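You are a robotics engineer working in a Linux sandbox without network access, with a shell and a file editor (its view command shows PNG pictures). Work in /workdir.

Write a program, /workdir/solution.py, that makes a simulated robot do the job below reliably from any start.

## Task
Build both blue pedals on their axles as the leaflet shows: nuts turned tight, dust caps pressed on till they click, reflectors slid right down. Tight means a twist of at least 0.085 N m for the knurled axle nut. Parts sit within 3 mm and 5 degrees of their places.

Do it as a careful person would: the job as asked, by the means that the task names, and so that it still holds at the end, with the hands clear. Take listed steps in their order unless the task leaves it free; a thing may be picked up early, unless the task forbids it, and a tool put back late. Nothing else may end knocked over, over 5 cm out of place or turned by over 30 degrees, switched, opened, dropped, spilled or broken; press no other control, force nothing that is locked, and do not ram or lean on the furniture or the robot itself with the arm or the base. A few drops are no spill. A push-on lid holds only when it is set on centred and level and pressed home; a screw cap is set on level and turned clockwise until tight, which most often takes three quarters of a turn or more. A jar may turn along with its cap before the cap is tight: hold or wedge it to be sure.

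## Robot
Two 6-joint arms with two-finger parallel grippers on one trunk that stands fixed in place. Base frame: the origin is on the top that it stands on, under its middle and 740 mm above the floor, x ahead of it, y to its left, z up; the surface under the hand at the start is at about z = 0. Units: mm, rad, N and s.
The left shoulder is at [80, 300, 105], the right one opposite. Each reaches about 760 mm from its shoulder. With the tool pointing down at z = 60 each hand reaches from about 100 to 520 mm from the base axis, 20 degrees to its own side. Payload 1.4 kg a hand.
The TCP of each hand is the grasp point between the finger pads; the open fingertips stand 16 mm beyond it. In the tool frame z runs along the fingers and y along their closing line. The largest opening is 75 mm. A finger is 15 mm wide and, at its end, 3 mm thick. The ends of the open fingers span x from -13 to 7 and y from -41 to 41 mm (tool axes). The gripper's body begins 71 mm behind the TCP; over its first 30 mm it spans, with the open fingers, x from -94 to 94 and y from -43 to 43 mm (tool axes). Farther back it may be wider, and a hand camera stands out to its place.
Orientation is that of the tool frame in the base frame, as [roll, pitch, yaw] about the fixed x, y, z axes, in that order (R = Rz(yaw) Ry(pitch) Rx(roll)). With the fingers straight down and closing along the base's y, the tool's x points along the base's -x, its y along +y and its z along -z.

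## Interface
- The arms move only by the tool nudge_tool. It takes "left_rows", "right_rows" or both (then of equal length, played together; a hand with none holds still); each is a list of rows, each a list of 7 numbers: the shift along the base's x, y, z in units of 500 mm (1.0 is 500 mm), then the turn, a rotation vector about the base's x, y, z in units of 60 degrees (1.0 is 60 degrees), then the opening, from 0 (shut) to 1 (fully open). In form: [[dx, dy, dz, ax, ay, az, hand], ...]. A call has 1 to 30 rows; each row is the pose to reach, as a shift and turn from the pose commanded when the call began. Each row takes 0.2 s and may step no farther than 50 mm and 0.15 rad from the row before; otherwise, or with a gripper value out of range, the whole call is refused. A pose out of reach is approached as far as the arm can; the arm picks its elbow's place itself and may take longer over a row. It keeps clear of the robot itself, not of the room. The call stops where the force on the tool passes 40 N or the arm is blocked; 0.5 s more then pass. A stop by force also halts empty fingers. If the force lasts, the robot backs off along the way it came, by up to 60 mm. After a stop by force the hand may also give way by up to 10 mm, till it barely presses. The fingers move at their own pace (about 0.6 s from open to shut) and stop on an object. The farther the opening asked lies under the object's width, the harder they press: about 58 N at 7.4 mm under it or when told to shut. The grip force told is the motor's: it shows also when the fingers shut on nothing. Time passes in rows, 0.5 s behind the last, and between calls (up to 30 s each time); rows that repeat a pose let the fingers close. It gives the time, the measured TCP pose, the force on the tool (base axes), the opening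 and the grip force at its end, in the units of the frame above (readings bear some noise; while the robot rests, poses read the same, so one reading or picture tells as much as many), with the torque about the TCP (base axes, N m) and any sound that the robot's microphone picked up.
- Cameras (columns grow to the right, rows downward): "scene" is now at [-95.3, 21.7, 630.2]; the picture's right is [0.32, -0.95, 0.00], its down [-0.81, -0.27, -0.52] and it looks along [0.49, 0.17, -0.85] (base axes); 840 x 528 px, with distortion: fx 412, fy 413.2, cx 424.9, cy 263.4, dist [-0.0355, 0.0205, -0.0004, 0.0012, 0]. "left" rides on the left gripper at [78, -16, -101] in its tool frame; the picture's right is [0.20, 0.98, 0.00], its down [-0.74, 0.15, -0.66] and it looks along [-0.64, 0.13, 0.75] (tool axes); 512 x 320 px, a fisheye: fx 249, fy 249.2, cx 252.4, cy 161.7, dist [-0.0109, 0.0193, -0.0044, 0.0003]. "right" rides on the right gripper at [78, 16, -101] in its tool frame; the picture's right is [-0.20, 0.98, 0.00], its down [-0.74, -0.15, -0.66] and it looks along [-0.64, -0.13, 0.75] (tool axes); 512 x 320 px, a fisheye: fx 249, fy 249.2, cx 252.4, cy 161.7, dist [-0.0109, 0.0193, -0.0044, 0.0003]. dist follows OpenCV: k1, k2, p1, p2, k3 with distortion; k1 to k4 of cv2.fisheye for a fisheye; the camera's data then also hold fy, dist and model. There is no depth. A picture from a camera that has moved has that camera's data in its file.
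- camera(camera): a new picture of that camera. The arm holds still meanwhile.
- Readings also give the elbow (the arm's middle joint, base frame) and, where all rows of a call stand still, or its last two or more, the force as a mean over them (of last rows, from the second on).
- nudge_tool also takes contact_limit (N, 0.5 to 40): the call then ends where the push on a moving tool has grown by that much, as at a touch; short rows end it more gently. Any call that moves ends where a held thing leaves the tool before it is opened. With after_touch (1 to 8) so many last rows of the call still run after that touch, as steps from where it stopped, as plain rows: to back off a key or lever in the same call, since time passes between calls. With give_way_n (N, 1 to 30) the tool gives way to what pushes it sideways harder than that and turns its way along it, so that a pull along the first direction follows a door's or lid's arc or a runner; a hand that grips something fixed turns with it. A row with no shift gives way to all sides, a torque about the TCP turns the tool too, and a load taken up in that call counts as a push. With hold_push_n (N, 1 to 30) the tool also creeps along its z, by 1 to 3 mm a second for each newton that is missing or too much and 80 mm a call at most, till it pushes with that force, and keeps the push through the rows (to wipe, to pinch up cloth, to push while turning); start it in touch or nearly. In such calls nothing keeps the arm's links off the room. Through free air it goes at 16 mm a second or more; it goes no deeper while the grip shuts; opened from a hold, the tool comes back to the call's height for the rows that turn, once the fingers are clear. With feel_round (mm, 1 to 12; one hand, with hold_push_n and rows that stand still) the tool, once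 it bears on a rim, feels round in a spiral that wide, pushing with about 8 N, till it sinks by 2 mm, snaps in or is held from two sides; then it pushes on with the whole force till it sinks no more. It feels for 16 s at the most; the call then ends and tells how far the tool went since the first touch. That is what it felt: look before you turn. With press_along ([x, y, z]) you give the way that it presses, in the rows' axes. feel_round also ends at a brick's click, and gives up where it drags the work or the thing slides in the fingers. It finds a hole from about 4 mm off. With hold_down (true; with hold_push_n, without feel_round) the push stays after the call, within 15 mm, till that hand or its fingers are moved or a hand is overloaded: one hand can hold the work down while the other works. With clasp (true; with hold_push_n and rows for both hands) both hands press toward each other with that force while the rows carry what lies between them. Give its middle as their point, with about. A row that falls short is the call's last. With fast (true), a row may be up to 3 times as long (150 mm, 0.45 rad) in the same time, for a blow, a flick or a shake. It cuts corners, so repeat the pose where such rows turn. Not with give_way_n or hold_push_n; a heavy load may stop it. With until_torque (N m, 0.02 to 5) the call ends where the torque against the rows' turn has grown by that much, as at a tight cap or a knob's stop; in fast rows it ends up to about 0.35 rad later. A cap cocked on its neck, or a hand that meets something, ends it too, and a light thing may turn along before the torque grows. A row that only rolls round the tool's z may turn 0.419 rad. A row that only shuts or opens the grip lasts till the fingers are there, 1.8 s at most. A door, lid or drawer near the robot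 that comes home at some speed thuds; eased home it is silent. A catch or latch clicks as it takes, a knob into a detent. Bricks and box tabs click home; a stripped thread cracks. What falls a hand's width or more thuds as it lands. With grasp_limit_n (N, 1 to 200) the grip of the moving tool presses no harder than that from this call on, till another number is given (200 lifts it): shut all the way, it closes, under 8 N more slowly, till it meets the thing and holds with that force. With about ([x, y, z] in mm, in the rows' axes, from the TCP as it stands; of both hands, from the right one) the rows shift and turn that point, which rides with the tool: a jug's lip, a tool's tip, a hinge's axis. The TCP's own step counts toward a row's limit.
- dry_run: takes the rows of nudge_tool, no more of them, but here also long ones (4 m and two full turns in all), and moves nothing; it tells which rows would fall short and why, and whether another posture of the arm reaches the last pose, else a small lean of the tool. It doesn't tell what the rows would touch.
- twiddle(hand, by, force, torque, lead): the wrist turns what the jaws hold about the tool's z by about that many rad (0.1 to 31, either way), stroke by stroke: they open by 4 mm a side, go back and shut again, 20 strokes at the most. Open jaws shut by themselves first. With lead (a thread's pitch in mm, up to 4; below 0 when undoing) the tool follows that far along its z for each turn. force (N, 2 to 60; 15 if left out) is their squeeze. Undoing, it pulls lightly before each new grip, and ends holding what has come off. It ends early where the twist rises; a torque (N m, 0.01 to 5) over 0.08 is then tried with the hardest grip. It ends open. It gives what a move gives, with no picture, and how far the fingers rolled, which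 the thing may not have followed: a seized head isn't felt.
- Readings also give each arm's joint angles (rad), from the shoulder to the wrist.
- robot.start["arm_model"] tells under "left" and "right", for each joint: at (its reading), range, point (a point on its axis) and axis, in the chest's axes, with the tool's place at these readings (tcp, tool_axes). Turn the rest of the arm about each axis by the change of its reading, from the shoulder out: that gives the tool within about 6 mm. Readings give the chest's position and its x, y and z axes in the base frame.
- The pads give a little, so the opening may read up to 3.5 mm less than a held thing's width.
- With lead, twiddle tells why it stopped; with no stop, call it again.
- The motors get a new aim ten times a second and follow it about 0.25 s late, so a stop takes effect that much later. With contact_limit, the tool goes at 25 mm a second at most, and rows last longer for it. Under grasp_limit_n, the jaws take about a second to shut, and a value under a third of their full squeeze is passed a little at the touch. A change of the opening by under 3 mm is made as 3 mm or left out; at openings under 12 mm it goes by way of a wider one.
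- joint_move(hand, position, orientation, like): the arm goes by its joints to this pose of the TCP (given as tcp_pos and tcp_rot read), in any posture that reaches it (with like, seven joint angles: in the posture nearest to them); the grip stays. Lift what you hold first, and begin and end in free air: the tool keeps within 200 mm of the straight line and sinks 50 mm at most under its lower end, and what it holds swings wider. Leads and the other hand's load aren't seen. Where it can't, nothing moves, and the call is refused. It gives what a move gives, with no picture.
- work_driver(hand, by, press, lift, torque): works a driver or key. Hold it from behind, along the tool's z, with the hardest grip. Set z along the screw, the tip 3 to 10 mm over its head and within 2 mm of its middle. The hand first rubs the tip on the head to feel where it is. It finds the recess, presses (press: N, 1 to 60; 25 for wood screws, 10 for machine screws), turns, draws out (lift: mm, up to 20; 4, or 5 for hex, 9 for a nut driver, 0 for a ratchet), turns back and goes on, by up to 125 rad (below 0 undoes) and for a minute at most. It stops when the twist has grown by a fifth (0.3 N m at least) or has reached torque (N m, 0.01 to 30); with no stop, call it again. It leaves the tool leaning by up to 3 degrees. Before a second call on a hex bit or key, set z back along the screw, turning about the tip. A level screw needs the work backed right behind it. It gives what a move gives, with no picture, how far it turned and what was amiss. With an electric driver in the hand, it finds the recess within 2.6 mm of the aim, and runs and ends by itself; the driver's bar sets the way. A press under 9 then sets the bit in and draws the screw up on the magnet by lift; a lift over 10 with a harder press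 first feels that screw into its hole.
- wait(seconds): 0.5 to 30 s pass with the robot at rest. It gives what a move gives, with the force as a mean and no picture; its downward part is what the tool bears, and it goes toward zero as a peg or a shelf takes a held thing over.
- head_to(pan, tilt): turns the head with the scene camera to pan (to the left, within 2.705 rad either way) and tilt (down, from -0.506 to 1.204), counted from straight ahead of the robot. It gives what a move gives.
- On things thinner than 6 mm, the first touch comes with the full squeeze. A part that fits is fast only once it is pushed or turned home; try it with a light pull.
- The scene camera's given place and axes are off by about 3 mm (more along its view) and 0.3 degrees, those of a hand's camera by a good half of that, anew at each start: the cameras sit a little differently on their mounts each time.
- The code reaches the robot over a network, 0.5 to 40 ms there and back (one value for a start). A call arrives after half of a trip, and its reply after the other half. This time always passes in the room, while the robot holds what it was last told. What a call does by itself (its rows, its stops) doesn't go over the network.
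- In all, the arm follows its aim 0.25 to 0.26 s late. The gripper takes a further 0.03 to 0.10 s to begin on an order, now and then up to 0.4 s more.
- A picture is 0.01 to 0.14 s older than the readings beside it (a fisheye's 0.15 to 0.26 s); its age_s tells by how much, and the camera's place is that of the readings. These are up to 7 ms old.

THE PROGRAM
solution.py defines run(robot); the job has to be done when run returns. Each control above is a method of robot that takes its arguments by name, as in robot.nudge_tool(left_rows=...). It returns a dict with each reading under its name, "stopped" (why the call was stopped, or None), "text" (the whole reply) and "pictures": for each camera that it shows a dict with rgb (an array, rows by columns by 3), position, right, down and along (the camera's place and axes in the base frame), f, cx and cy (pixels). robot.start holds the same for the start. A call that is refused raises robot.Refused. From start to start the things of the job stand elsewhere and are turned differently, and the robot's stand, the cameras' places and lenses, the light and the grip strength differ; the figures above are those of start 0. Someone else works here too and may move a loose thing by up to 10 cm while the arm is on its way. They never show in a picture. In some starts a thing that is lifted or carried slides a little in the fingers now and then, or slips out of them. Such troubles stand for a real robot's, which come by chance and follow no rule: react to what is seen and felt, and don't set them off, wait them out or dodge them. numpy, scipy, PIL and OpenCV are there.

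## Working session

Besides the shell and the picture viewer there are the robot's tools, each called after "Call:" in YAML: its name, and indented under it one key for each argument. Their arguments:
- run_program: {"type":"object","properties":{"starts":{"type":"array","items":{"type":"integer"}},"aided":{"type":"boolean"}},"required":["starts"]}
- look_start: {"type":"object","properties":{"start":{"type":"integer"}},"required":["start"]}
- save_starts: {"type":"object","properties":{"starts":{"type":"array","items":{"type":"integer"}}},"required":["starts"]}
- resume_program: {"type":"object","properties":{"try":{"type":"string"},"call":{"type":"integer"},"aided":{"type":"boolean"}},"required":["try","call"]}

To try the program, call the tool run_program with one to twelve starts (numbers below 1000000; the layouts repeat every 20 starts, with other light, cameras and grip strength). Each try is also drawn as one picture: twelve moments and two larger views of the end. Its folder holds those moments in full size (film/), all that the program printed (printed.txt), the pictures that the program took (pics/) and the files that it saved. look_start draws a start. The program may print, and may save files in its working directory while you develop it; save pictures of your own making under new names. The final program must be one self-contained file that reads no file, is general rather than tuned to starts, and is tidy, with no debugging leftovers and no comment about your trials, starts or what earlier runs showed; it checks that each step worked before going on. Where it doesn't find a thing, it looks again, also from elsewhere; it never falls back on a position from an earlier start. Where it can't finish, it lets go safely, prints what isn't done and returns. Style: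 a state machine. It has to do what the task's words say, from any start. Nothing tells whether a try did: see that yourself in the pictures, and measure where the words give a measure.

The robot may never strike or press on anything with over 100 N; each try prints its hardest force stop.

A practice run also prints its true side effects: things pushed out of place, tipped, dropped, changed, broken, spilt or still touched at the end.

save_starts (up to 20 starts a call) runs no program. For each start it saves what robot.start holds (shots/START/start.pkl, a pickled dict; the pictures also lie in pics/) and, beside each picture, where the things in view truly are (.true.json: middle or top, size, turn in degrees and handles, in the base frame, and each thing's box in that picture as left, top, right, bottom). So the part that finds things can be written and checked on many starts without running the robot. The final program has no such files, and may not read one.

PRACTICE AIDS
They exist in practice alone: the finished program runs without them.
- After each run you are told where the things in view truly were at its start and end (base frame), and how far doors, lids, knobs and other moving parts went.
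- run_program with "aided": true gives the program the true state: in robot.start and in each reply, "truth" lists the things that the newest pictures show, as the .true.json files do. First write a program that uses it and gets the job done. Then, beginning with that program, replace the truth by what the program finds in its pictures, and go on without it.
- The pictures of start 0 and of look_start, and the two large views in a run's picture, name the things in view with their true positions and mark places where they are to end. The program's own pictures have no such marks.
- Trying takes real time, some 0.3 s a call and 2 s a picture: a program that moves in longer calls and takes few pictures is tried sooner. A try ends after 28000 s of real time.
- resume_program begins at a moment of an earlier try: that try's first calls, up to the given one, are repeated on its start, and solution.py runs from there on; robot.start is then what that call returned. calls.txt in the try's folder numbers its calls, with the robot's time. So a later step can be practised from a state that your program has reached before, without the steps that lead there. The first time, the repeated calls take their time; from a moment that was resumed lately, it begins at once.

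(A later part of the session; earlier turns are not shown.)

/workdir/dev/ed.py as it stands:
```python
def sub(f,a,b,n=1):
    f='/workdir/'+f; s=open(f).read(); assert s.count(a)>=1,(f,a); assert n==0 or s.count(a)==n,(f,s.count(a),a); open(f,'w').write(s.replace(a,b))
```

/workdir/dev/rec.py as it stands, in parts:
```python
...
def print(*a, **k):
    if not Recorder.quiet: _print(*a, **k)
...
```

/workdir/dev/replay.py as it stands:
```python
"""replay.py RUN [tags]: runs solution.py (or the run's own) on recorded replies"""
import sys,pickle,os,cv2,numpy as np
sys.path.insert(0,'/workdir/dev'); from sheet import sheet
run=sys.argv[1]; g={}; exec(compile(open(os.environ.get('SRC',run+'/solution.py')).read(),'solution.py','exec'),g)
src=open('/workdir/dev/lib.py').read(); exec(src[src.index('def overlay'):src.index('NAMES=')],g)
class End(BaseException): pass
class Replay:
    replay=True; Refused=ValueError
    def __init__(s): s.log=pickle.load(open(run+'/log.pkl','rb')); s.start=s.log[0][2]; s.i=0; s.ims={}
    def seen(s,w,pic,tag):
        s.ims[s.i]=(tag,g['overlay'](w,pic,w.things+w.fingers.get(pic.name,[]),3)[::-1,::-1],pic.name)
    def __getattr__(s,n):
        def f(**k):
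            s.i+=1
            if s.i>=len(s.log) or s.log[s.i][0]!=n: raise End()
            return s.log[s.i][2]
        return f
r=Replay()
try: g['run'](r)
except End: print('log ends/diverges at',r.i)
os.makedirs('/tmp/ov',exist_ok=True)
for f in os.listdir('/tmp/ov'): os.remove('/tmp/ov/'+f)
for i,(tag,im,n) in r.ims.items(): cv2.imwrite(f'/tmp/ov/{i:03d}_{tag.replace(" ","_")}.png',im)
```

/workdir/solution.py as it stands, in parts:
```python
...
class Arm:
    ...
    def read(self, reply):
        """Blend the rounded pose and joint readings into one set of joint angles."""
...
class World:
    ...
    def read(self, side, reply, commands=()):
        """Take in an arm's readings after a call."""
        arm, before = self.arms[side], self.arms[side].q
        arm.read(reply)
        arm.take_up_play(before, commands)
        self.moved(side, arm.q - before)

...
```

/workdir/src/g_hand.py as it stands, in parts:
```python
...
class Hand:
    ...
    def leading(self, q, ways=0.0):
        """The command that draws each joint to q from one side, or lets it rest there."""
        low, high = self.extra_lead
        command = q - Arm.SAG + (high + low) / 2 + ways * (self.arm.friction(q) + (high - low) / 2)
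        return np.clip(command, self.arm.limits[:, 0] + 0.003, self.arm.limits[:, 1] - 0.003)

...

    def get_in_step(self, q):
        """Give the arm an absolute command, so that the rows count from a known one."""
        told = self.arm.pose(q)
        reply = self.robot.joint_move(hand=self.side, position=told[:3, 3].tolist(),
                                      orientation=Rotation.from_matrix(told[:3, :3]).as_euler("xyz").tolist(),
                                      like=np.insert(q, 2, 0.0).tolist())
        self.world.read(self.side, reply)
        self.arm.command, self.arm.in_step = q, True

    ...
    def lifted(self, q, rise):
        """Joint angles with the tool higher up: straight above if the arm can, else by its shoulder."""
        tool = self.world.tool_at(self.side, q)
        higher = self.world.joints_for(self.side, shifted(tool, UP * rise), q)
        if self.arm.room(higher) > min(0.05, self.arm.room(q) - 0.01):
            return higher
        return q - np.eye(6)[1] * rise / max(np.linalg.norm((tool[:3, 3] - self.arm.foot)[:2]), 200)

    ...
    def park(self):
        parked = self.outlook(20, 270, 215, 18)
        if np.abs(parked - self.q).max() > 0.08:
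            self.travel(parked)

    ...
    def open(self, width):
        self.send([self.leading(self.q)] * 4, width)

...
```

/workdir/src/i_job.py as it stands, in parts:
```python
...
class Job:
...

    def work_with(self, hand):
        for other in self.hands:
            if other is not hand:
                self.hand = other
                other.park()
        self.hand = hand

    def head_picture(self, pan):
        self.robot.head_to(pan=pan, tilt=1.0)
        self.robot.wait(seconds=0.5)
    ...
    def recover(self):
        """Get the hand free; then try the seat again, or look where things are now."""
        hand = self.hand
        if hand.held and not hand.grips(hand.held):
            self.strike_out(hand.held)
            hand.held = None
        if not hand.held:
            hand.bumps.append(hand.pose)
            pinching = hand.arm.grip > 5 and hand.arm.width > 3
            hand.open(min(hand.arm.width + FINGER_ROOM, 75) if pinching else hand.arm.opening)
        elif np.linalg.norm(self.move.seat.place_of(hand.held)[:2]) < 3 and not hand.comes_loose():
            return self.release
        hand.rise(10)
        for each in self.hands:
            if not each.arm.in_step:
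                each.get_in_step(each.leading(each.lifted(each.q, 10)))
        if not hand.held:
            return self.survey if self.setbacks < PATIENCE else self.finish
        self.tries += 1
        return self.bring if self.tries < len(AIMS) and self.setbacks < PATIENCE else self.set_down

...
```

```bash
cd /workdir && export OMP_NUM_THREADS=1 OPENBLAS_NUM_THREADS=1 && python3 - <<'E'
exec(open('dev/ed.py').read())
sub('src/g_hand.py','''    def get_in_step(self, q):
        """Give the arm an absolute command, so that the rows count from a known one."""
        told''','''    def get_in_step(self, q=None):
        """Give the arm an absolute command, by default a little higher up, so that rows count from a known one."""
        q = self.leading(self.lifted(self.q, 10)) if q is None else q
        told''')
sub('src/i_job.py','each.get_in_step(each.leading(each.lifted(each.q, 10)))','each.get_in_step()')
sub('src/i_job.py','''    def work_with(self, hand):
        for other in self.hands:
            if other is not hand:
                self.hand = other
                other.park()
        self.hand = hand
''','''    def work_with(self, hand):
        """Park the other hand, and rid this one of the drift that rows add up to."""
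        for other in self.hands:
            if other is not hand:
                self.hand = other
                other.park()
        self.hand = hand
        hand.get_in_step()
''')
E
awk 'length>120' src/*.py; cat src/[a-z]_*.py > solution.py; timeout 550 python3 dev/sim.py 7 2>&1 | tail -4; cat src/[a-z]_*.py > solution.py; mkdir -p keep/src_034 && cp src/*.py keep/src_034/ && cp solution.py keep/solution_034.py; diff keep/solution_031.py solution.py
```

```text
#886 == check 
#887 == finish 
Both pedals are built.
dry run ok, dry_run calls 344
1122,1123c1122,1124
<     def get_in_step(self, q):
<         """Give the arm an absolute command, so that the rows count from a known one."""
---
>     def get_in_step(self, q=None):
>         """Give the arm an absolute command, by default a little higher up, so that rows count from a known one."""
>         q = self.leading(self.lifted(self.q, 10)) if q is None else q
1574a1576
>         """Park the other hand, and rid this one of the drift that rows add up to."""
1579a1582
>         hand.get_in_step()
1954c1957
<                 each.get_in_step(each.leading(each.lifted(each.q, 10)))
---
>                 each.get_in_step()
```

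Call:
run_program:
  starts: [236,237,238,239,240,241,242,243,244,247,251,254]

```text
start 236: the program ran to its end; ended at 2054 s after 1277 calls; force stops 0; side effects: none; picture: runs/034_start236/film.png
truly, at the start (base frame, mm): large red bearing middle [260.0, 170.0, 17.0], turned -90.0 degrees; pedal body middle [133.0, 144.0, 39.0], turned -169.0 degrees; small green bearing middle [260.0, 225.0, 17.0], turned -90.0 degrees; pedal reflector middle [260.0, 114.0, 37.0], turned -90.0 degrees; pedal reflector middle [260.0, 78.0, 37.0], turned -90.0 degrees; large red bearing middle [260.0, -50.0, 17.0], turned -90.0 degrees; pedal body middle [428.0, -224.0, 39.0], turned 102.0 degrees; small green bearing middle [260.0, -105.0, 17.0], turned -90.0 degrees; pedal reflector middle [260.0, 42.0, 37.0], turned -90.0 degrees; pedal reflector middle [260.0, 6.0, 37.0], turned -90.0 degrees; knurled axle nut middle [315.0, 56.0, 6.0], turned -22.0 degrees; pedal dust cap middle [285.0, 308.0, 11.0], turned -76.0 degrees; knurled axle nut middle [321.0, -87.0, 6.0], turned -145.0 degrees; pedal dust cap middle [336.0, -139.0, 11.0], turned -24.0 degrees; arbor spacer middle [425.0, -300.0, 6.0], turned -90.0 degrees; arbor spacer middle [315.0, -400.0, 77.0], turned -90.0 degrees
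truly, at the end (base frame, mm): pedal body middle [385.0, 130.0, 76.0], turned -91.0 degrees; pedal reflector middle [384.0, 93.0, 81.0], turned -91.0 degrees; pedal reflector middle [386.0, 167.0, 81.0], turned -91.0 degrees; pedal body middle [385.0, -10.0, 76.0], turned 91.0 degrees; pedal reflector middle [385.0, 28.0, 81.0], turned -89.0 degrees; pedal reflector middle [385.0, -46.0, 81.0], turned -89.0 degrees; pedal dust cap middle [385.0, 130.0, 126.0], turned -120.0 degrees; pedal dust cap middle [385.0, -10.0, 126.0], turned -8.0 degrees; arbor spacer middle [315.0, -400.0, 77.0], turned -90.0 degrees; steel wire wheel middle [315.0, -400.0, 65.0], turned -90.0 degrees; brass wheel middle [275.0, -280.0, 6.0], turned -90.0 degrees; folded grey shorts middle [356.0, 510.0, 24.0], turned -89.0 degrees; stripping disc middle [425.0, -380.0, 7.0], turned -90.0 degrees; arbor flange middle [425.0, -460.0, 5.0], turned -90.0 degrees; folded grey shorts middle [362.0, 516.0, 8.0], turned -91.0 degrees; arbor spacer middle [425.0, -300.0, 6.0], turned -90.0 degrees
insert: the reflector catches at a height of 100 mm
Both pedals are built.

start 237: the program ran to its end; ended at 1900 s after 990 calls; force stops 0; side effects: none; picture: runs/034_start237/film.png
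truly, at the start (base frame, mm): large red bearing middle [260.0, 120.0, 17.0], turned -90.0 degrees; pedal body middle [165.0, 90.0, 39.0], turned -87.0 degrees; small green bearing middle [260.0, 175.0, 17.0], turned -90.0 degrees; pedal reflector middle [260.0, 64.0, 37.0], turned -90.0 degrees; pedal reflector middle [260.0, 28.0, 37.0], turned -90.0 degrees; large red bearing middle [260.0, -100.0, 17.0], turned -90.0 degrees; pedal body middle [464.0, -37.0, 39.0], turned 104.0 degrees; small green bearing middle [260.0, -155.0, 17.0], turned -90.0 degrees; pedal reflector middle [260.0, -8.0, 37.0], turned -90.0 degrees; pedal reflector middle [260.0, -44.0, 37.0], turned -90.0 degrees; knurled axle nut middle [339.0, 264.0, 6.0], turned -30.0 degrees; pedal dust cap middle [394.0, 206.0, 11.0], turned -125.0 degrees; knurled axle nut middle [341.0, -142.0, 6.0], turned -59.0 degrees; pedal dust cap middle [473.0, -261.0, 11.0], turned 126.0 degrees; arbor spacer middle [425.0, -350.0, 6.0], turned -90.0 degrees; brass wheel middle [275.0, -330.0, 6.0], turned -90.0 degrees
truly, at the end (base frame, mm): pedal body middle [385.0, 80.0, 76.0], turned -89.0 degrees; pedal reflector middle [385.0, 43.0, 81.0], turned -90.0 degrees; pedal reflector middle [385.0, 117.0, 81.0], turned -90.0 degrees; pedal body middle [385.0, -60.0, 76.0], turned 90.0 degrees; pedal reflector middle [386.0, -23.0, 81.0], turned -90.0 degrees; pedal reflector middle [385.0, -97.0, 81.0], turned -90.0 degrees; pedal dust cap middle [385.0, 80.0, 126.0], turned -138.0 degrees; pedal dust cap middle [385.0, -60.0, 126.0], turned 126.0 degrees; arbor spacer middle [315.0, -450.0, 77.0], turned -90.0 degrees; steel wire wheel middle [315.0, -450.0, 65.0], turned -90.0 degrees; folded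 grey shorts middle [356.0, 460.0, 24.0], turned -89.0 degrees; folded grey shorts middle [362.0, 466.0, 8.0], turned -91.0 degrees; brass wheel middle [275.0, -330.0, 6.0], turned -90.0 degrees; stripping disc middle [425.0, -430.0, 7.0], turned -90.0 degrees; arbor spacer middle [425.0, -350.0, 6.0], turned -90.0 degrees; arbor flange middle [425.0, -510.0, 5.0], turned -90.0 degrees
Both pedals are built.

start 238: the program ran to its end; ended at 1887 s after 1062 calls; force stops 0; side effects: none; picture: runs/034_start238/film.png
truly, at the start (base frame, mm): large red bearing middle [281.0, 136.0, 17.0], turned -96.0 degrees; pedal body middle [456.0, 119.0, 39.0], turned -128.0 degrees; small green bearing middle [286.0, 190.0, 17.0], turned -96.0 degrees; pedal reflector middle [275.0, 80.0, 37.0], turned -96.0 degrees; pedal reflector middle [271.0, 44.0, 37.0], turned -96.0 degrees; large red bearing middle [258.0, -83.0, 17.0], turned -96.0 degrees; pedal body middle [132.0, 74.0, 39.0], turned -20.0 degrees; small green bearing middle [252.0, -138.0, 17.0], turned -96.0 degrees; pedal reflector middle [267.0, 8.0, 37.0], turned -96.0 degrees; pedal reflector middle [264.0, -28.0, 37.0], turned -96.0 degrees; knurled axle nut middle [341.0, 252.0, 6.0], turned -172.0 degrees; pedal dust cap middle [400.0, 264.0, 11.0], turned -92.0 degrees; knurled axle nut middle [398.0, -131.0, 6.0], turned 56.0 degrees; pedal dust cap middle [414.0, -213.0, 11.0], turned 14.0 degrees; arbor spacer middle [425.0, -300.0, 6.0], turned -90.0 degrees; arbor spacer middle [315.0, -400.0, 77.0], turned -90.0 degrees
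truly, at the end (base frame, mm): pedal body middle [385.0, 130.0, 76.0], turned -91.0 degrees; pedal reflector middle [384.0, 93.0, 81.0], turned -91.0 degrees; pedal reflector middle [385.0, 167.0, 81.0], turned -91.0 degrees; pedal body middle [385.0, -10.0, 76.0], turned -90.0 degrees; pedal reflector middle [384.0, 27.0, 81.0], turned -90.0 degrees; pedal reflector middle [385.0, -48.0, 81.0], turned -89.0 degrees; pedal dust cap middle [385.0, 130.0, 126.0], turned -123.0 degrees; pedal dust cap middle [385.0, -10.0, 126.0], turned 45.0 degrees; arbor spacer middle [315.0, -400.0, 77.0], turned -90.0 degrees; steel wire wheel middle [315.0, -400.0, 65.0], turned -90.0 degrees; brass wheel middle [275.0, -280.0, 6.0], turned -90.0 degrees; folded grey shorts middle [356.0, 510.0, 24.0], turned -89.0 degrees; stripping disc middle [425.0, -380.0, 7.0], turned -90.0 degrees; arbor flange middle [425.0, -460.0, 5.0], turned -90.0 degrees; folded grey shorts middle [362.0, 516.0, 8.0], turned -91.0 degrees; arbor spacer middle [425.0, -300.0, 6.0], turned -90.0 degrees
Both pedals are built.

start 239: the program ran to its end; ended at 1738 s after 1092 calls; force stops 0; side effects: none; picture: runs/034_start239/film.png
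truly, at the start (base frame, mm): large red bearing middle [246.0, 214.0, 17.0], turned -87.0 degrees; pedal body middle [452.0, 145.0, 39.0], turned -87.0 degrees; small green bearing middle [243.0, 269.0, 17.0], turned -87.0 degrees; pedal reflector middle [250.0, 158.0, 37.0], turned -87.0 degrees; pedal reflector middle [252.0, 122.0, 37.0], turned -87.0 degrees; large red bearing middle [259.0, -6.0, 17.0], turned -87.0 degrees; pedal body middle [180.0, -127.0, 39.0], turned -81.0 degrees; small green bearing middle [262.0, -61.0, 17.0], turned -87.0 degrees; pedal reflector middle [254.0, 86.0, 37.0], turned -87.0 degrees; pedal reflector middle [256.0, 50.0, 37.0], turned -87.0 degrees; knurled axle nut middle [320.0, 101.0, 6.0], turned 83.0 degrees; pedal dust cap middle [408.0, 273.0, 11.0], turned 64.0 degrees; knurled axle nut middle [307.0, 45.0, 6.0], turned 104.0 degrees; pedal dust cap middle [413.0, -211.0, 11.0], turned -154.0 degrees; arbor spacer middle [425.0, -300.0, 6.0], turned -90.0 degrees; arbor spacer middle [315.0, -400.0, 77.0], turned -90.0 degrees
truly, at the end (base frame, mm): pedal body middle [385.0, 130.0, 76.0], turned -90.0 degrees; pedal reflector middle [385.0, 93.0, 81.0], turned -90.0 degrees; pedal reflector middle [385.0, 168.0, 81.0], turned -90.0 degrees; pedal body middle [385.0, -10.0, 76.0], turned -91.0 degrees; pedal reflector middle [386.0, 27.0, 81.0], turned -91.0 degrees; pedal reflector middle [385.0, -46.0, 81.0], turned -91.0 degrees; pedal dust cap middle [385.0, 130.0, 126.0], turned 49.0 degrees; pedal dust cap middle [385.0, -10.0, 126.0], turned -122.0 degrees; arbor spacer middle [315.0, -400.0, 77.0], turned -90.0 degrees; steel wire wheel middle [315.0, -400.0, 65.0], turned -90.0 degrees; folded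 grey shorts middle [356.0, 510.0, 24.0], turned -89.0 degrees; stripping disc middle [425.0, -380.0, 7.0], turned -90.0 degrees; brass wheel middle [275.0, -280.0, 6.0], turned -90.0 degrees; arbor flange middle [425.0, -460.0, 5.0], turned -90.0 degrees; folded grey shorts middle [362.0, 516.0, 8.0], turned -91.0 degrees; arbor spacer middle [425.0, -300.0, 6.0], turned -90.0 degrees
Both pedals are built.

start 240: the program ran to its end; ended at 1685 s after 1017 calls; force stops 0; side effects: none; picture: runs/034_start240/film.png
truly, at the start (base frame, mm): large red bearing middle [256.0, 127.0, 17.0], turned -90.0 degrees; pedal body middle [165.0, 217.0, 39.0], turned 153.0 degrees; small green bearing middle [256.0, 182.0, 17.0], turned -90.0 degrees; pedal reflector middle [255.0, 71.0, 37.0], turned -90.0 degrees; pedal reflector middle [255.0, 35.0, 37.0], turned -90.0 degrees; large red bearing middle [254.0, -93.0, 17.0], turned -90.0 degrees; pedal body middle [258.0, -205.0, 39.0], turned 177.0 degrees; small green bearing middle [253.0, -148.0, 17.0], turned -90.0 degrees; pedal reflector middle [255.0, -1.0, 37.0], turned -90.0 degrees; pedal reflector middle [254.0, -37.0, 37.0], turned -90.0 degrees; knurled axle nut middle [448.0, 201.0, 6.0], turned 96.0 degrees; pedal dust cap middle [286.0, 262.0, 11.0], turned 53.0 degrees; knurled axle nut middle [427.0, -150.0, 6.0], turned 131.0 degrees; pedal dust cap middle [476.0, -131.0, 11.0], turned 128.0 degrees; arbor spacer middle [425.0, -300.0, 6.0], turned -90.0 degrees; arbor spacer middle [315.0, -400.0, 77.0], turned -90.0 degrees
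truly, at the end (base frame, mm): pedal body middle [385.0, -10.0, 76.0], turned 90.0 degrees; pedal reflector middle [385.0, 27.0, 81.0], turned -90.0 degrees; pedal reflector middle [386.0, 93.0, 81.0], turned -89.0 degrees; pedal body middle [385.0, 130.0, 76.0], turned -90.0 degrees; pedal reflector middle [385.0, 167.0, 81.0], turned -90.0 degrees; pedal reflector middle [384.0, -47.0, 81.0], turned -90.0 degrees; pedal dust cap middle [385.0, 130.0, 126.0], turned 38.0 degrees; pedal dust cap middle [385.0, -10.0, 126.0], turned 142.0 degrees; arbor spacer middle [315.0, -400.0, 77.0], turned -90.0 degrees; steel wire wheel middle [315.0, -400.0, 65.0], turned -90.0 degrees; folded grey shorts middle [356.0, 510.0, 24.0], turned -89.0 degrees; stripping disc middle [425.0, -380.0, 7.0], turned -90.0 degrees; brass wheel middle [275.0, -280.0, 6.0], turned -90.0 degrees; arbor flange middle [425.0, -460.0, 5.0], turned -90.0 degrees; arbor spacer middle [425.0, -300.0, 6.0], turned -90.0 degrees; folded grey shorts middle [362.0, 516.0, 8.0], turned -91.0 degrees
Both pedals are built.

start 241: the program ran to its end; ended at 1991 s after 1048 calls; force stops 0; side effects: none; picture: runs/034_start241/film.png
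truly, at the start (base frame, mm): large red bearing middle [271.0, 241.0, 17.0], turned -84.0 degrees; pedal body middle [163.0, 111.0, 39.0], turned 89.0 degrees; small green bearing middle [265.0, 296.0, 17.0], turned -84.0 degrees; pedal reflector middle [277.0, 185.0, 37.0], turned -84.0 degrees; pedal reflector middle [280.0, 150.0, 37.0], turned -84.0 degrees; large red bearing middle [294.0, 22.0, 17.0], turned -84.0 degrees; pedal body middle [438.0, -101.0, 39.0], turned -144.0 degrees; small green bearing middle [300.0, -32.0, 17.0], turned -84.0 degrees; pedal reflector middle [284.0, 114.0, 37.0], turned -84.0 degrees; pedal reflector middle [288.0, 78.0, 37.0], turned -84.0 degrees; knurled axle nut middle [451.0, 222.0, 6.0], turned -172.0 degrees; pedal dust cap middle [542.0, 293.0, 11.0], turned 55.0 degrees; knurled axle nut middle [312.0, -100.0, 6.0], turned 65.0 degrees; pedal dust cap middle [255.0, -91.0, 11.0], turned 18.0 degrees; arbor spacer middle [425.0, -300.0, 6.0], turned -90.0 degrees; arbor spacer middle [315.0, -400.0, 77.0], turned -90.0 degrees
truly, at the end (base frame, mm): pedal body middle [385.0, 130.0, 76.0], turned 89.0 degrees; pedal reflector middle [385.0, 27.0, 81.0], turned -89.0 degrees; pedal reflector middle [385.0, 93.0, 81.0], turned -91.0 degrees; pedal body middle [385.0, -10.0, 76.0], turned -90.0 degrees; pedal reflector middle [385.0, 167.0, 81.0], turned -90.0 degrees; pedal reflector middle [386.0, -47.0, 81.0], turned -89.0 degrees; pedal dust cap middle [385.0, 130.0, 126.0], turned 24.0 degrees; pedal dust cap middle [385.0, -10.0, 126.0], turned 20.0 degrees; arbor spacer middle [315.0, -400.0, 77.0], turned -90.0 degrees; steel wire wheel middle [315.0, -400.0, 65.0], turned -90.0 degrees; folded grey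 shorts middle [356.0, 510.0, 24.0], turned -89.0 degrees; stripping disc middle [425.0, -380.0, 7.0], turned -90.0 degrees; brass wheel middle [275.0, -280.0, 6.0], turned -90.0 degrees; arbor flange middle [425.0, -460.0, 5.0], turned -90.0 degrees; folded grey shorts middle [362.0, 516.0, 8.0], turned -91.0 degrees; arbor spacer middle [425.0, -300.0, 6.0], turned -90.0 degrees
insert: the reflector catches at a height of 99 mm
insert: the reflector catches at a height of 99 mm
Both pedals are built.

start 242: the program ran to its end; ended at 1718 s after 1234 calls; force stops 0; side effects: none; picture: runs/034_start242/film.png
truly, at the start (base frame, mm): large red bearing middle [220.0, 19.0, 17.0], turned -89.0 degrees; pedal body middle [402.0, 55.0, 39.0], turned -89.0 degrees; small green bearing middle [219.0, 74.0, 17.0], turned -89.0 degrees; pedal reflector middle [220.0, -37.0, 37.0], turned -89.0 degrees; pedal reflector middle [221.0, -73.0, 37.0], turned -89.0 degrees; large red bearing middle [222.0, -201.0, 17.0], turned -89.0 degrees; pedal body middle [275.0, -112.0, 39.0], turned -89.0 degrees; small green bearing middle [222.0, -256.0, 17.0], turned -89.0 degrees; pedal reflector middle [221.0, -109.0, 37.0], turned -89.0 degrees; pedal reflector middle [221.0, -145.0, 37.0], turned -89.0 degrees; knurled axle nut middle [401.0, 133.0, 6.0], turned -113.0 degrees; pedal dust cap middle [218.0, 201.0, 11.0], turned -8.0 degrees; knurled axle nut middle [402.0, -73.0, 6.0], turned 93.0 degrees; pedal dust cap middle [426.0, -179.0, 11.0], turned 125.0 degrees; arbor spacer middle [375.0, -400.0, 6.0], turned -90.0 degrees; folded grey shorts middle [306.0, 410.0, 24.0], turned -89.0 degrees
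truly, at the end (base frame, mm): pedal body middle [335.0, 30.0, 76.0], turned -91.0 degrees; pedal reflector middle [335.0, 67.0, 81.0], turned -90.0 degrees; pedal reflector middle [336.0, -73.0, 81.0], turned -92.0 degrees; pedal body middle [335.0, -110.0, 76.0], turned -91.0 degrees; pedal reflector middle [334.0, -8.0, 81.0], turned -91.0 degrees; pedal reflector middle [334.0, -147.0, 81.0], turned -91.0 degrees; pedal dust cap middle [335.0, 30.0, 126.0], turned -52.0 degrees; pedal dust cap middle [335.0, -110.0, 126.0], turned 140.0 degrees; arbor spacer middle [265.0, -500.0, 77.0], turned -90.0 degrees; folded grey shorts middle [306.0, 410.0, 24.0], turned -89.0 degrees; steel wire wheel middle [265.0, -500.0, 65.0], turned -90.0 degrees; folded grey shorts middle [312.0, 416.0, 8.0], turned -91.0 degrees; arbor spacer middle [375.0, -400.0, 6.0], turned -90.0 degrees; brass wheel middle [225.0, -380.0, 6.0], turned -90.0 degrees; stripping disc middle [375.0, -480.0, 7.0], turned -90.0 degrees; arbor flange middle [375.0, -560.0, 5.0], turned -90.0 degrees
Both pedals are built.

start 243: the program ran to its end; ended at 1759 s after 1295 calls; force stops 0; side effects: none; picture: runs/034_start243/film.png
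truly, at the start (base frame, mm): large red bearing middle [238.0, 171.0, 17.0], turned -96.0 degrees; pedal body middle [417.0, 227.0, 39.0], turned 175.0 degrees; small green bearing middle [243.0, 226.0, 17.0], turned -96.0 degrees; pedal reflector middle [232.0, 116.0, 37.0], turned -96.0 degrees; pedal reflector middle [228.0, 80.0, 37.0], turned -96.0 degrees; large red bearing middle [215.0, -48.0, 17.0], turned -96.0 degrees; pedal body middle [394.0, -179.0, 39.0], turned -5.0 degrees; small green bearing middle [209.0, -102.0, 17.0], turned -96.0 degrees; pedal reflector middle [224.0, 44.0, 37.0], turned -96.0 degrees; pedal reflector middle [221.0, 8.0, 37.0], turned -96.0 degrees; knurled axle nut middle [317.0, 46.0, 6.0], turned -163.0 degrees; pedal dust cap middle [318.0, 266.0, 11.0], turned 82.0 degrees; knurled axle nut middle [443.0, -134.0, 6.0], turned 12.0 degrees; pedal dust cap middle [278.0, -174.0, 11.0], turned -47.0 degrees; arbor spacer middle [425.0, -300.0, 6.0], turned -90.0 degrees; arbor spacer middle [315.0, -400.0, 77.0], turned -90.0 degrees
truly, at the end (base frame, mm): pedal body middle [385.0, 130.0, 76.0], turned 89.0 degrees; pedal reflector middle [384.0, 93.0, 81.0], turned -91.0 degrees; pedal reflector middle [386.0, 168.0, 81.0], turned -91.0 degrees; pedal body middle [385.0, -10.0, 76.0], turned 89.0 degrees; pedal reflector middle [386.0, 27.0, 81.0], turned -92.0 degrees; pedal reflector middle [384.0, -47.0, 81.0], turned -91.0 degrees; pedal dust cap middle [385.0, 130.0, 126.0], turned 52.0 degrees; pedal dust cap middle [385.0, -10.0, 126.0], turned -32.0 degrees; arbor spacer middle [315.0, -400.0, 77.0], turned -90.0 degrees; steel wire wheel middle [315.0, -400.0, 65.0], turned -90.0 degrees; folded grey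 shorts middle [356.0, 510.0, 24.0], turned -89.0 degrees; stripping disc middle [425.0, -380.0, 7.0], turned -90.0 degrees; brass wheel middle [275.0, -280.0, 6.0], turned -90.0 degrees; arbor flange middle [425.0, -460.0, 5.0], turned -90.0 degrees; folded grey shorts middle [362.0, 516.0, 8.0], turned -91.0 degrees; arbor spacer middle [425.0, -300.0, 6.0], turned -90.0 degrees
Both pedals are built.

start 244: the program ran to its end; ended at 1845 s after 1023 calls; force stops 0; side effects: none; picture: runs/034_start244/film.png
truly, at the start (base frame, mm): large red bearing middle [262.0, 185.0, 17.0], turned -94.0 degrees; pedal body middle [459.0, 126.0, 39.0], turned -91.0 degrees; small green bearing middle [266.0, 240.0, 17.0], turned -94.0 degrees; pedal reflector middle [258.0, 129.0, 37.0], turned -94.0 degrees; pedal reflector middle [255.0, 93.0, 37.0], turned -94.0 degrees; large red bearing middle [246.0, -35.0, 17.0], turned -94.0 degrees; pedal body middle [310.0, -183.0, 39.0], turned 77.0 degrees; small green bearing middle [242.0, -89.0, 17.0], turned -94.0 degrees; pedal reflector middle [253.0, 57.0, 37.0], turned -94.0 degrees; pedal reflector middle [250.0, 21.0, 37.0], turned -94.0 degrees; knurled axle nut middle [315.0, 5.0, 6.0], turned -155.0 degrees; pedal dust cap middle [444.0, 216.0, 11.0], turned 120.0 degrees; knurled axle nut middle [427.0, -99.0, 6.0], turned -74.0 degrees; pedal dust cap middle [402.0, -182.0, 11.0], turned -11.0 degrees; arbor spacer middle [425.0, -300.0, 6.0], turned -90.0 degrees; arbor spacer middle [315.0, -400.0, 77.0], turned -90.0 degrees
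truly, at the end (base frame, mm): pedal body middle [385.0, 130.0, 76.0], turned -92.0 degrees; pedal reflector middle [384.0, 93.0, 81.0], turned -92.0 degrees; pedal reflector middle [385.0, 167.0, 81.0], turned -92.0 degrees; pedal body middle [385.0, -10.0, 76.0], turned 90.0 degrees; pedal reflector middle [385.0, 27.0, 81.0], turned -88.0 degrees; pedal reflector middle [385.0, -47.0, 81.0], turned -90.0 degrees; pedal dust cap middle [385.0, 130.0, 126.0], turned 105.0 degrees; pedal dust cap middle [385.0, -10.0, 126.0], turned 10.0 degrees; arbor spacer middle [315.0, -400.0, 77.0], turned -90.0 degrees; steel wire wheel middle [315.0, -400.0, 65.0], turned -90.0 degrees; brass wheel middle [275.0, -280.0, 6.0], turned -90.0 degrees; stripping disc middle [425.0, -380.0, 7.0], turned -90.0 degrees; folded grey shorts middle [356.0, 510.0, 24.0], turned -89.0 degrees; arbor flange middle [425.0, -460.0, 5.0], turned -90.0 degrees; arbor spacer middle [425.0, -300.0, 6.0], turned -90.0 degrees; folded grey shorts middle [362.0, 516.0, 8.0], turned -91.0 degrees
approach: the cap is not where it was
Both pedals are built.

start 247: the program ran to its end; ended at 1869 s after 1105 calls; force stops 0; side effects: none; picture: runs/034_start247/film.png
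truly, at the start (base frame, mm): large red bearing middle [260.0, 165.0, 17.0], turned -92.0 degrees; pedal body middle [297.0, 309.0, 39.0], turned 172.0 degrees; small green bearing middle [263.0, 220.0, 17.0], turned -92.0 degrees; pedal reflector middle [258.0, 109.0, 37.0], turned -92.0 degrees; pedal reflector middle [256.0, 73.0, 37.0], turned -92.0 degrees; large red bearing middle [251.0, -55.0, 17.0], turned -92.0 degrees; pedal body middle [126.0, -37.0, 39.0], turned 31.0 degrees; small green bearing middle [248.0, -110.0, 17.0], turned -92.0 degrees; pedal reflector middle [255.0, 37.0, 37.0], turned -92.0 degrees; pedal reflector middle [253.0, 1.0, 37.0], turned -92.0 degrees; knurled axle nut middle [418.0, 235.0, 6.0], turned -111.0 degrees; pedal dust cap middle [432.0, 278.0, 11.0], turned 13.0 degrees; knurled axle nut middle [390.0, -173.0, 6.0], turned -178.0 degrees; pedal dust cap middle [346.0, -248.0, 11.0], turned -48.0 degrees; arbor spacer middle [425.0, -300.0, 6.0], turned -90.0 degrees; arbor spacer middle [315.0, -400.0, 77.0], turned -90.0 degrees
truly, at the end (base frame, mm): pedal body middle [385.0, -10.0, 76.0], turned 88.0 degrees; pedal reflector middle [384.0, 92.0, 81.0], turned -92.0 degrees; pedal reflector middle [386.0, 167.0, 81.0], turned -91.0 degrees; pedal body middle [385.0, 130.0, 76.0], turned 89.0 degrees; pedal reflector middle [386.0, 27.0, 81.0], turned -92.0 degrees; pedal reflector middle [384.0, -47.0, 81.0], turned -92.0 degrees; pedal dust cap middle [385.0, 130.0, 126.0], turned -18.0 degrees; pedal dust cap middle [385.0, -10.0, 126.0], turned -19.0 degrees; arbor spacer middle [315.0, -400.0, 77.0], turned -90.0 degrees; steel wire wheel middle [315.0, -400.0, 65.0], turned -90.0 degrees; folded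 grey shorts middle [356.0, 510.0, 24.0], turned -89.0 degrees; stripping disc middle [425.0, -380.0, 7.0], turned -90.0 degrees; brass wheel middle [275.0, -280.0, 6.0], turned -90.0 degrees; arbor flange middle [425.0, -460.0, 5.0], turned -90.0 degrees; folded grey shorts middle [362.0, 516.0, 8.0], turned -91.0 degrees; arbor spacer middle [425.0, -300.0, 6.0], turned -90.0 degrees
insert: the reflector catches at a height of 99 mm
Both pedals are built.

start 251: the program ran to its end; ended at 1936 s after 1616 calls; force stops 0; side effects: none; picture: runs/034_start251/film.png
truly, at the start (base frame, mm): large red bearing middle [170.0, 31.0, 17.0], turned -90.0 degrees; pedal body middle [397.0, 156.0, 39.0], turned 141.0 degrees; small green bearing middle [170.0, 86.0, 17.0], turned -90.0 degrees; pedal reflector middle [170.0, -25.0, 37.0], turned -90.0 degrees; pedal reflector middle [169.0, -61.0, 37.0], turned -90.0 degrees; large red bearing middle [169.0, -189.0, 17.0], turned -90.0 degrees; pedal body middle [430.0, -193.0, 39.0], turned 107.0 degrees; small green bearing middle [168.0, -244.0, 17.0], turned -90.0 degrees; pedal reflector middle [169.0, -97.0, 37.0], turned -90.0 degrees; pedal reflector middle [169.0, -133.0, 37.0], turned -90.0 degrees; knurled axle nut middle [235.0, 78.0, 6.0], turned -49.0 degrees; pedal dust cap middle [254.0, 165.0, 11.0], turned -165.0 degrees; knurled axle nut middle [260.0, -176.0, 6.0], turned 147.0 degrees; pedal dust cap middle [327.0, -272.0, 11.0], turned -169.0 degrees; arbor spacer middle [375.0, -400.0, 6.0], turned -90.0 degrees; folded grey shorts middle [306.0, 410.0, 24.0], turned -89.0 degrees
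truly, at the end (base frame, mm): pedal body middle [335.0, 30.0, 76.0], turned 88.0 degrees; pedal reflector middle [336.0, 67.0, 81.0], turned -91.0 degrees; pedal reflector middle [334.0, -7.0, 81.0], turned -89.0 degrees; pedal body middle [335.0, -110.0, 76.0], turned 90.0 degrees; pedal reflector middle [334.0, -73.0, 81.0], turned -92.0 degrees; pedal reflector middle [335.0, -148.0, 81.0], turned -90.0 degrees; pedal dust cap middle [335.0, 30.0, 126.0], turned 180.0 degrees; pedal dust cap middle [335.0, -110.0, 126.0], turned -138.0 degrees; arbor spacer middle [265.0, -500.0, 77.0], turned -90.0 degrees; steel wire wheel middle [265.0, -500.0, 65.0], turned -90.0 degrees; folded grey shorts middle [306.0, 410.0, 24.0], turned -89.0 degrees; folded grey shorts middle [312.0, 416.0, 8.0], turned -91.0 degrees; arbor spacer middle [375.0, -400.0, 6.0], turned -90.0 degrees; brass wheel middle [225.0, -380.0, 6.0], turned -90.0 degrees; stripping disc middle [375.0, -480.0, 7.0], turned -90.0 degrees; arbor flange middle [375.0, -560.0, 5.0], turned -90.0 degrees
grasp: the arm fell short
Both pedals are built.

start 254: the program ran to its end; ended at 1761 s after 1357 calls; force stops 0; side effects: none; picture: runs/034_start254/film.png
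truly, at the start (base frame, mm): large red bearing middle [180.0, 77.0, 17.0], turned -88.0 degrees; pedal body middle [319.0, 189.0, 39.0], turned -108.0 degrees; small green bearing middle [178.0, 131.0, 17.0], turned -88.0 degrees; pedal reflector middle [182.0, 21.0, 37.0], turned -88.0 degrees; pedal reflector middle [183.0, -15.0, 37.0], turned -88.0 degrees; large red bearing middle [188.0, -143.0, 17.0], turned -88.0 degrees; pedal body middle [406.0, -76.0, 39.0], turned -82.0 degrees; small green bearing middle [190.0, -198.0, 17.0], turned -88.0 degrees; pedal reflector middle [185.0, -51.0, 37.0], turned -88.0 degrees; pedal reflector middle [186.0, -87.0, 37.0], turned -88.0 degrees; knurled axle nut middle [255.0, 43.0, 6.0], turned 69.0 degrees; pedal dust cap middle [407.0, 222.0, 11.0], turned 159.0 degrees; knurled axle nut middle [251.0, -12.0, 6.0], turned 57.0 degrees; pedal dust cap middle [264.0, -183.0, 11.0], turned 179.0 degrees; arbor spacer middle [375.0, -350.0, 6.0], turned -90.0 degrees; stripping disc middle [375.0, -430.0, 7.0], turned -90.0 degrees
truly, at the end (base frame, mm): pedal body middle [335.0, 80.0, 76.0], turned -89.0 degrees; pedal reflector middle [334.0, 117.0, 81.0], turned -89.0 degrees; pedal reflector middle [334.0, -97.0, 81.0], turned -91.0 degrees; pedal body middle [335.0, -60.0, 76.0], turned -91.0 degrees; pedal reflector middle [335.0, 43.0, 81.0], turned -89.0 degrees; pedal reflector middle [336.0, -23.0, 81.0], turned -91.0 degrees; pedal dust cap middle [335.0, 80.0, 126.0], turned 130.0 degrees; pedal dust cap middle [335.0, -60.0, 126.0], turned -166.0 degrees; arbor spacer middle [265.0, -450.0, 77.0], turned -90.0 degrees; steel wire wheel middle [265.0, -450.0, 65.0], turned -90.0 degrees; folded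 grey shorts middle [306.0, 460.0, 24.0], turned -89.0 degrees; stripping disc middle [375.0, -430.0, 7.0], turned -90.0 degrees; arbor spacer middle [375.0, -350.0, 6.0], turned -90.0 degrees; folded grey shorts middle [312.0, 466.0, 8.0], turned -91.0 degrees; brass wheel middle [225.0, -330.0, 6.0], turned -90.0 degrees; arbor flange middle [375.0, -510.0, 5.0], turned -90.0 degrees
Both pedals are built.
```

```bash
cd /workdir && export OMP_NUM_THREADS=1 OPENBLAS_NUM_THREADS=1 && python3 - <<'E'
import cv2,glob,numpy as np
ims=[]
for d in sorted(glob.glob('runs/034_*')):
    f=sorted(glob.glob(d+'/film/*.png'))
    if not ims: print(f)
    im=cv2.imread(f[11]); h,w=im.shape[:2]; im=cv2.resize(im[:int(h*.7),int(w*.08):int(w*.92)],(560,293)); cv2.putText(im,d[-3:],(5,20),0,.7,(0,255,255),2); ims.append(im)
cv2.imwrite('v/a.png',np.vstack([np.hstack(ims[i:i+3]) for i in range(0,12,3)]))
E
(timeout 560 python3 dev/replay.py runs/032_start224 > /tmp/r.txt 2>&1 &); timeout 560 python3 dev/shadow.py 032_start224; sleep 30; ls /tmp/ov | tail -22
```

```text
['runs/034_start236/film/00_0s.png', 'runs/034_start236/film/01_47s.png', 'runs/034_start236/film/02_102s.png', 'runs/034_start236/film/03_192s.png', 'runs/034_start236/film/04_308s.png', 'runs/034_start236/film/05_480s.png', 'runs/034_start236/film/06_701s.png', 'runs/034_start236/film/07_872s.png', 'runs/034_start236/film/08_1086s.png', 'runs/034_start236/film/09_1413s.png', 'runs/034_start236/film/10_1742s.png', 'runs/034_start236/film/11_2054s.png']
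032_start224 779 cap left last -120 [ -0.25  -0.11 135.36] wood [-0.  0. -0.] none [ 0.2  0.4 -0.2]
032_start224 816 cap right last -45 [ -0.24  -0.35 135.54] wood [-0.   -0.01  0.  ] none [-0.16  0.22 -0.17]
032_start224 858 reflector left last -90 [ -0.06   0.38 105.44] wood [-0.01 -0.02 -0.07] none [-0.02  0.02 -0.01]
032_start224 896 reflector left last -90 [ -0.07   0.23 105.25] wood [0.01 0.01 0.  ] none [ 0.05 -0.03 -0.05]
032_start224 939 reflector left last -90 [ -0.12  -0.16 104.2 ] wood [0.01 0.01 0.  ] none [0.01 0.09 0.09]
032_start224 951 reflector left last -90 [  0.32   0.12 105.53] wood [-0. -0. -0.] none [ 0.05 -0.04 -0.02]
032_start224 980 reflector right last -90 [ -0.38   0.36 104.79] wood [-0.   -0.01 -0.  ] none [-0.07  0.02  0.04]
863_reflector.png
881_reflector.png
884_reflector.png
889_reflector.png
891_reflector.png
896_reflector.png
901_reflector.png
919_reflector.png
922_reflector.png
927_reflector.png
929_reflector.png
934_reflector.png
939_reflector.png
947_reflector.png
951_reflector.png
956_reflector.png
969_reflector.png
971_reflector.png
976_reflector.png
978_reflector.png
980_reflector.png
985_reflector.png
```

View /workdir/v/a.png

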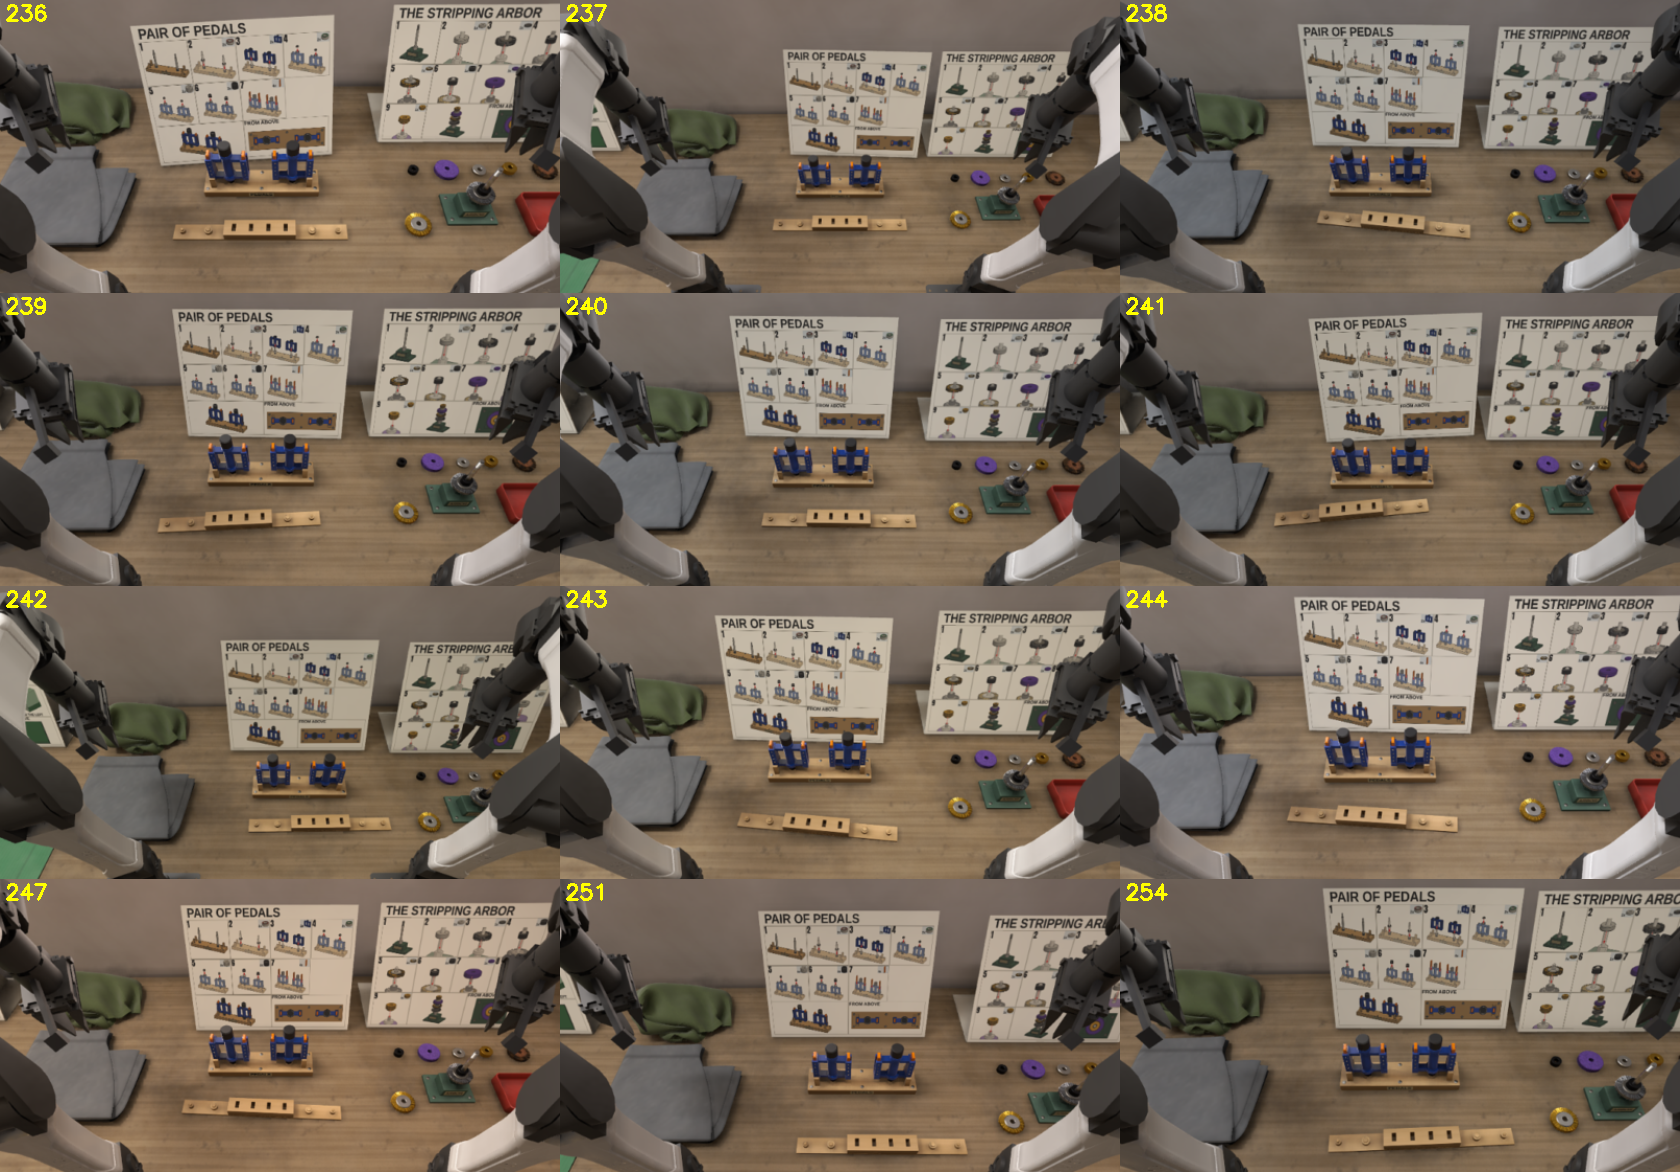

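```bash
cd /workdir && cmp solution.py keep/solution_034.py && echo same && wc solution.py && python -c "import ast,sys; ast.parse(open('solution.py').read()); print('parses')" && grep -nE "open\(|np\.load|pickle|truth|imwrite|\.save\(|start [0-9]|run 0|debug|TODO" solution.py | head -20; ls
```

```text
same
 2017 11428 97950 solution.py
parses
1253:    def open(self, width):
1855:        hand.open(width + FINGER_ROOM)
1877:        hand.open(0)
1883:        hand.open(width + FINGER_ROOM)
1910:                hand.open(width)
1951:            hand.open(min(hand.arm.width + FINGER_ROOM, 75) if pinching else hand.arm.opening)
1986:        hand.open(width)
dev
keep
pics
runs
shots
snaps
solution.py
src
start0
v
```

```bash
cd /workdir && sed -n 1,120p solution.py
```

```text
"""Builds two pedals on their axles: bearings, bodies, nuts, dust caps and reflectors.

Each picture refines one estimate of where the things and the hands truly are (World). A Hand moves
an arm to true poses. Job is the state machine that works through the leaflet and checks each step.
Lengths are in mm, angles in rad.
"""
from collections import namedtuple
from itertools import product

import cv2
import numpy as np
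from scipy.ndimage import gaussian_filter1d
from scipy.optimize import linear_sum_assignment
from scipy.spatial import ConvexHull
from scipy.spatial.transform import Rotation

SIDES = ("left", "right")
UP = np.array([0.0, 0.0, 1.0])


# ---------------------------------------------------------------- poses

def turn(vector):
    """Rotation matrix of a rotation vector."""
    return cv2.Rodrigues(np.array(vector, float))[0]


def turn_of(matrix):
    """Rotation vector of a rotation matrix."""
    return Rotation.from_matrix(matrix[:3, :3]).as_rotvec()


def frame(position=(0, 0, 0), rotation=None):
    pose = np.eye(4)
    pose[:3, 3] = position
    if rotation is not None:
        pose[:3, :3] = rotation
    return pose


def upright(x, y, z=0.0, yaw=0.0):
    return frame((x, y, z), turn(UP * yaw))


def nudged(six):
    return frame(six[:3], turn(six[3:]))


def inverse(pose):
    return frame(-pose[:3, :3].T @ pose[:3, 3], pose[:3, :3].T)


def carry(pose, points):
    return np.asarray(points, float) @ pose[:3, :3].T + pose[:3, 3]


def shifted(pose, shift):
    return frame(pose[:3, 3] + shift, pose[:3, :3])


def difference(goal, pose):
    """Shift and turn, in outer axes, that lead from pose to goal."""
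    return np.r_[goal[:3, 3] - pose[:3, 3], turn_of(goal[:3, :3] @ pose[:3, :3].T)]


def between(first, last, share):
    step = difference(last, first) * share
    return frame(first[:3, 3] + step[:3], turn(step[3:]) @ first[:3, :3])


def yaw_of(pose):
    return np.arctan2(pose[1, 0], pose[0, 0])


def level(pose):
    return upright(*pose[:3, 3], yaw_of(pose))


def wrapped(angle, period=2 * np.pi):
    return (angle + period / 2) % period - period / 2


def unit(vectors):
    return vectors / (np.linalg.norm(vectors, axis=-1, keepdims=True) + 1e-12)


def tool_axes(heading, lean, roll=0.0):
    """Fingers down, leaning out toward heading, then rolled about themselves."""
    return turn(UP * heading) @ turn((0, -lean, 0)) @ np.diag([-1.0, 1, -1]) @ turn(UP * roll)


# ---------------------------------------------------------------- arms

class Arm:
    """Kinematics of one arm, its readings and the command that it was last given."""

    JOINTS = [0, 1, 3, 4, 5, 6]
    STIFFNESS = np.array([80.0, 80, 80, 10, 10, 10])
    FRICTION = np.array([8.0, 2, 19, 23, 15, 13]) / 1000
    FRICTION_BY_LOAD = np.array([0.0, 3.2, 0, 0, 0, 0]) / 1000
    SAG = np.array([0.0, 3, 4, 0, 0, 0]) / 1000
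    BACKLASH = np.array([3.2, 1.4, 0.6, 1.2, 2.4, 1.5]) / 1000

    def __init__(self, start, side):
        model = start["arm_model"][side]
        chest = np.array(start["chest position"], float).round()
        self.side = side
        self.home = np.array(model["at"])[self.JOINTS]
        self.limits = np.array(model["range"])[self.JOINTS]
        self.points = np.array(model["point"])[self.JOINTS] + chest
        self.axes = unit(np.array(model["axis"])[self.JOINTS])
        self.rest = frame(np.array(model["tcp"]) + chest,
                          Rotation.from_matrix(np.array(model["tool_axes"]).T).as_matrix())
        self.foot = self.points[0]
        self.read(start)
        self.command, self.in_step = self.q.copy(), False
        self.opening = self.width
        self.play = np.zeros(6)

    def chain(self, q):
```

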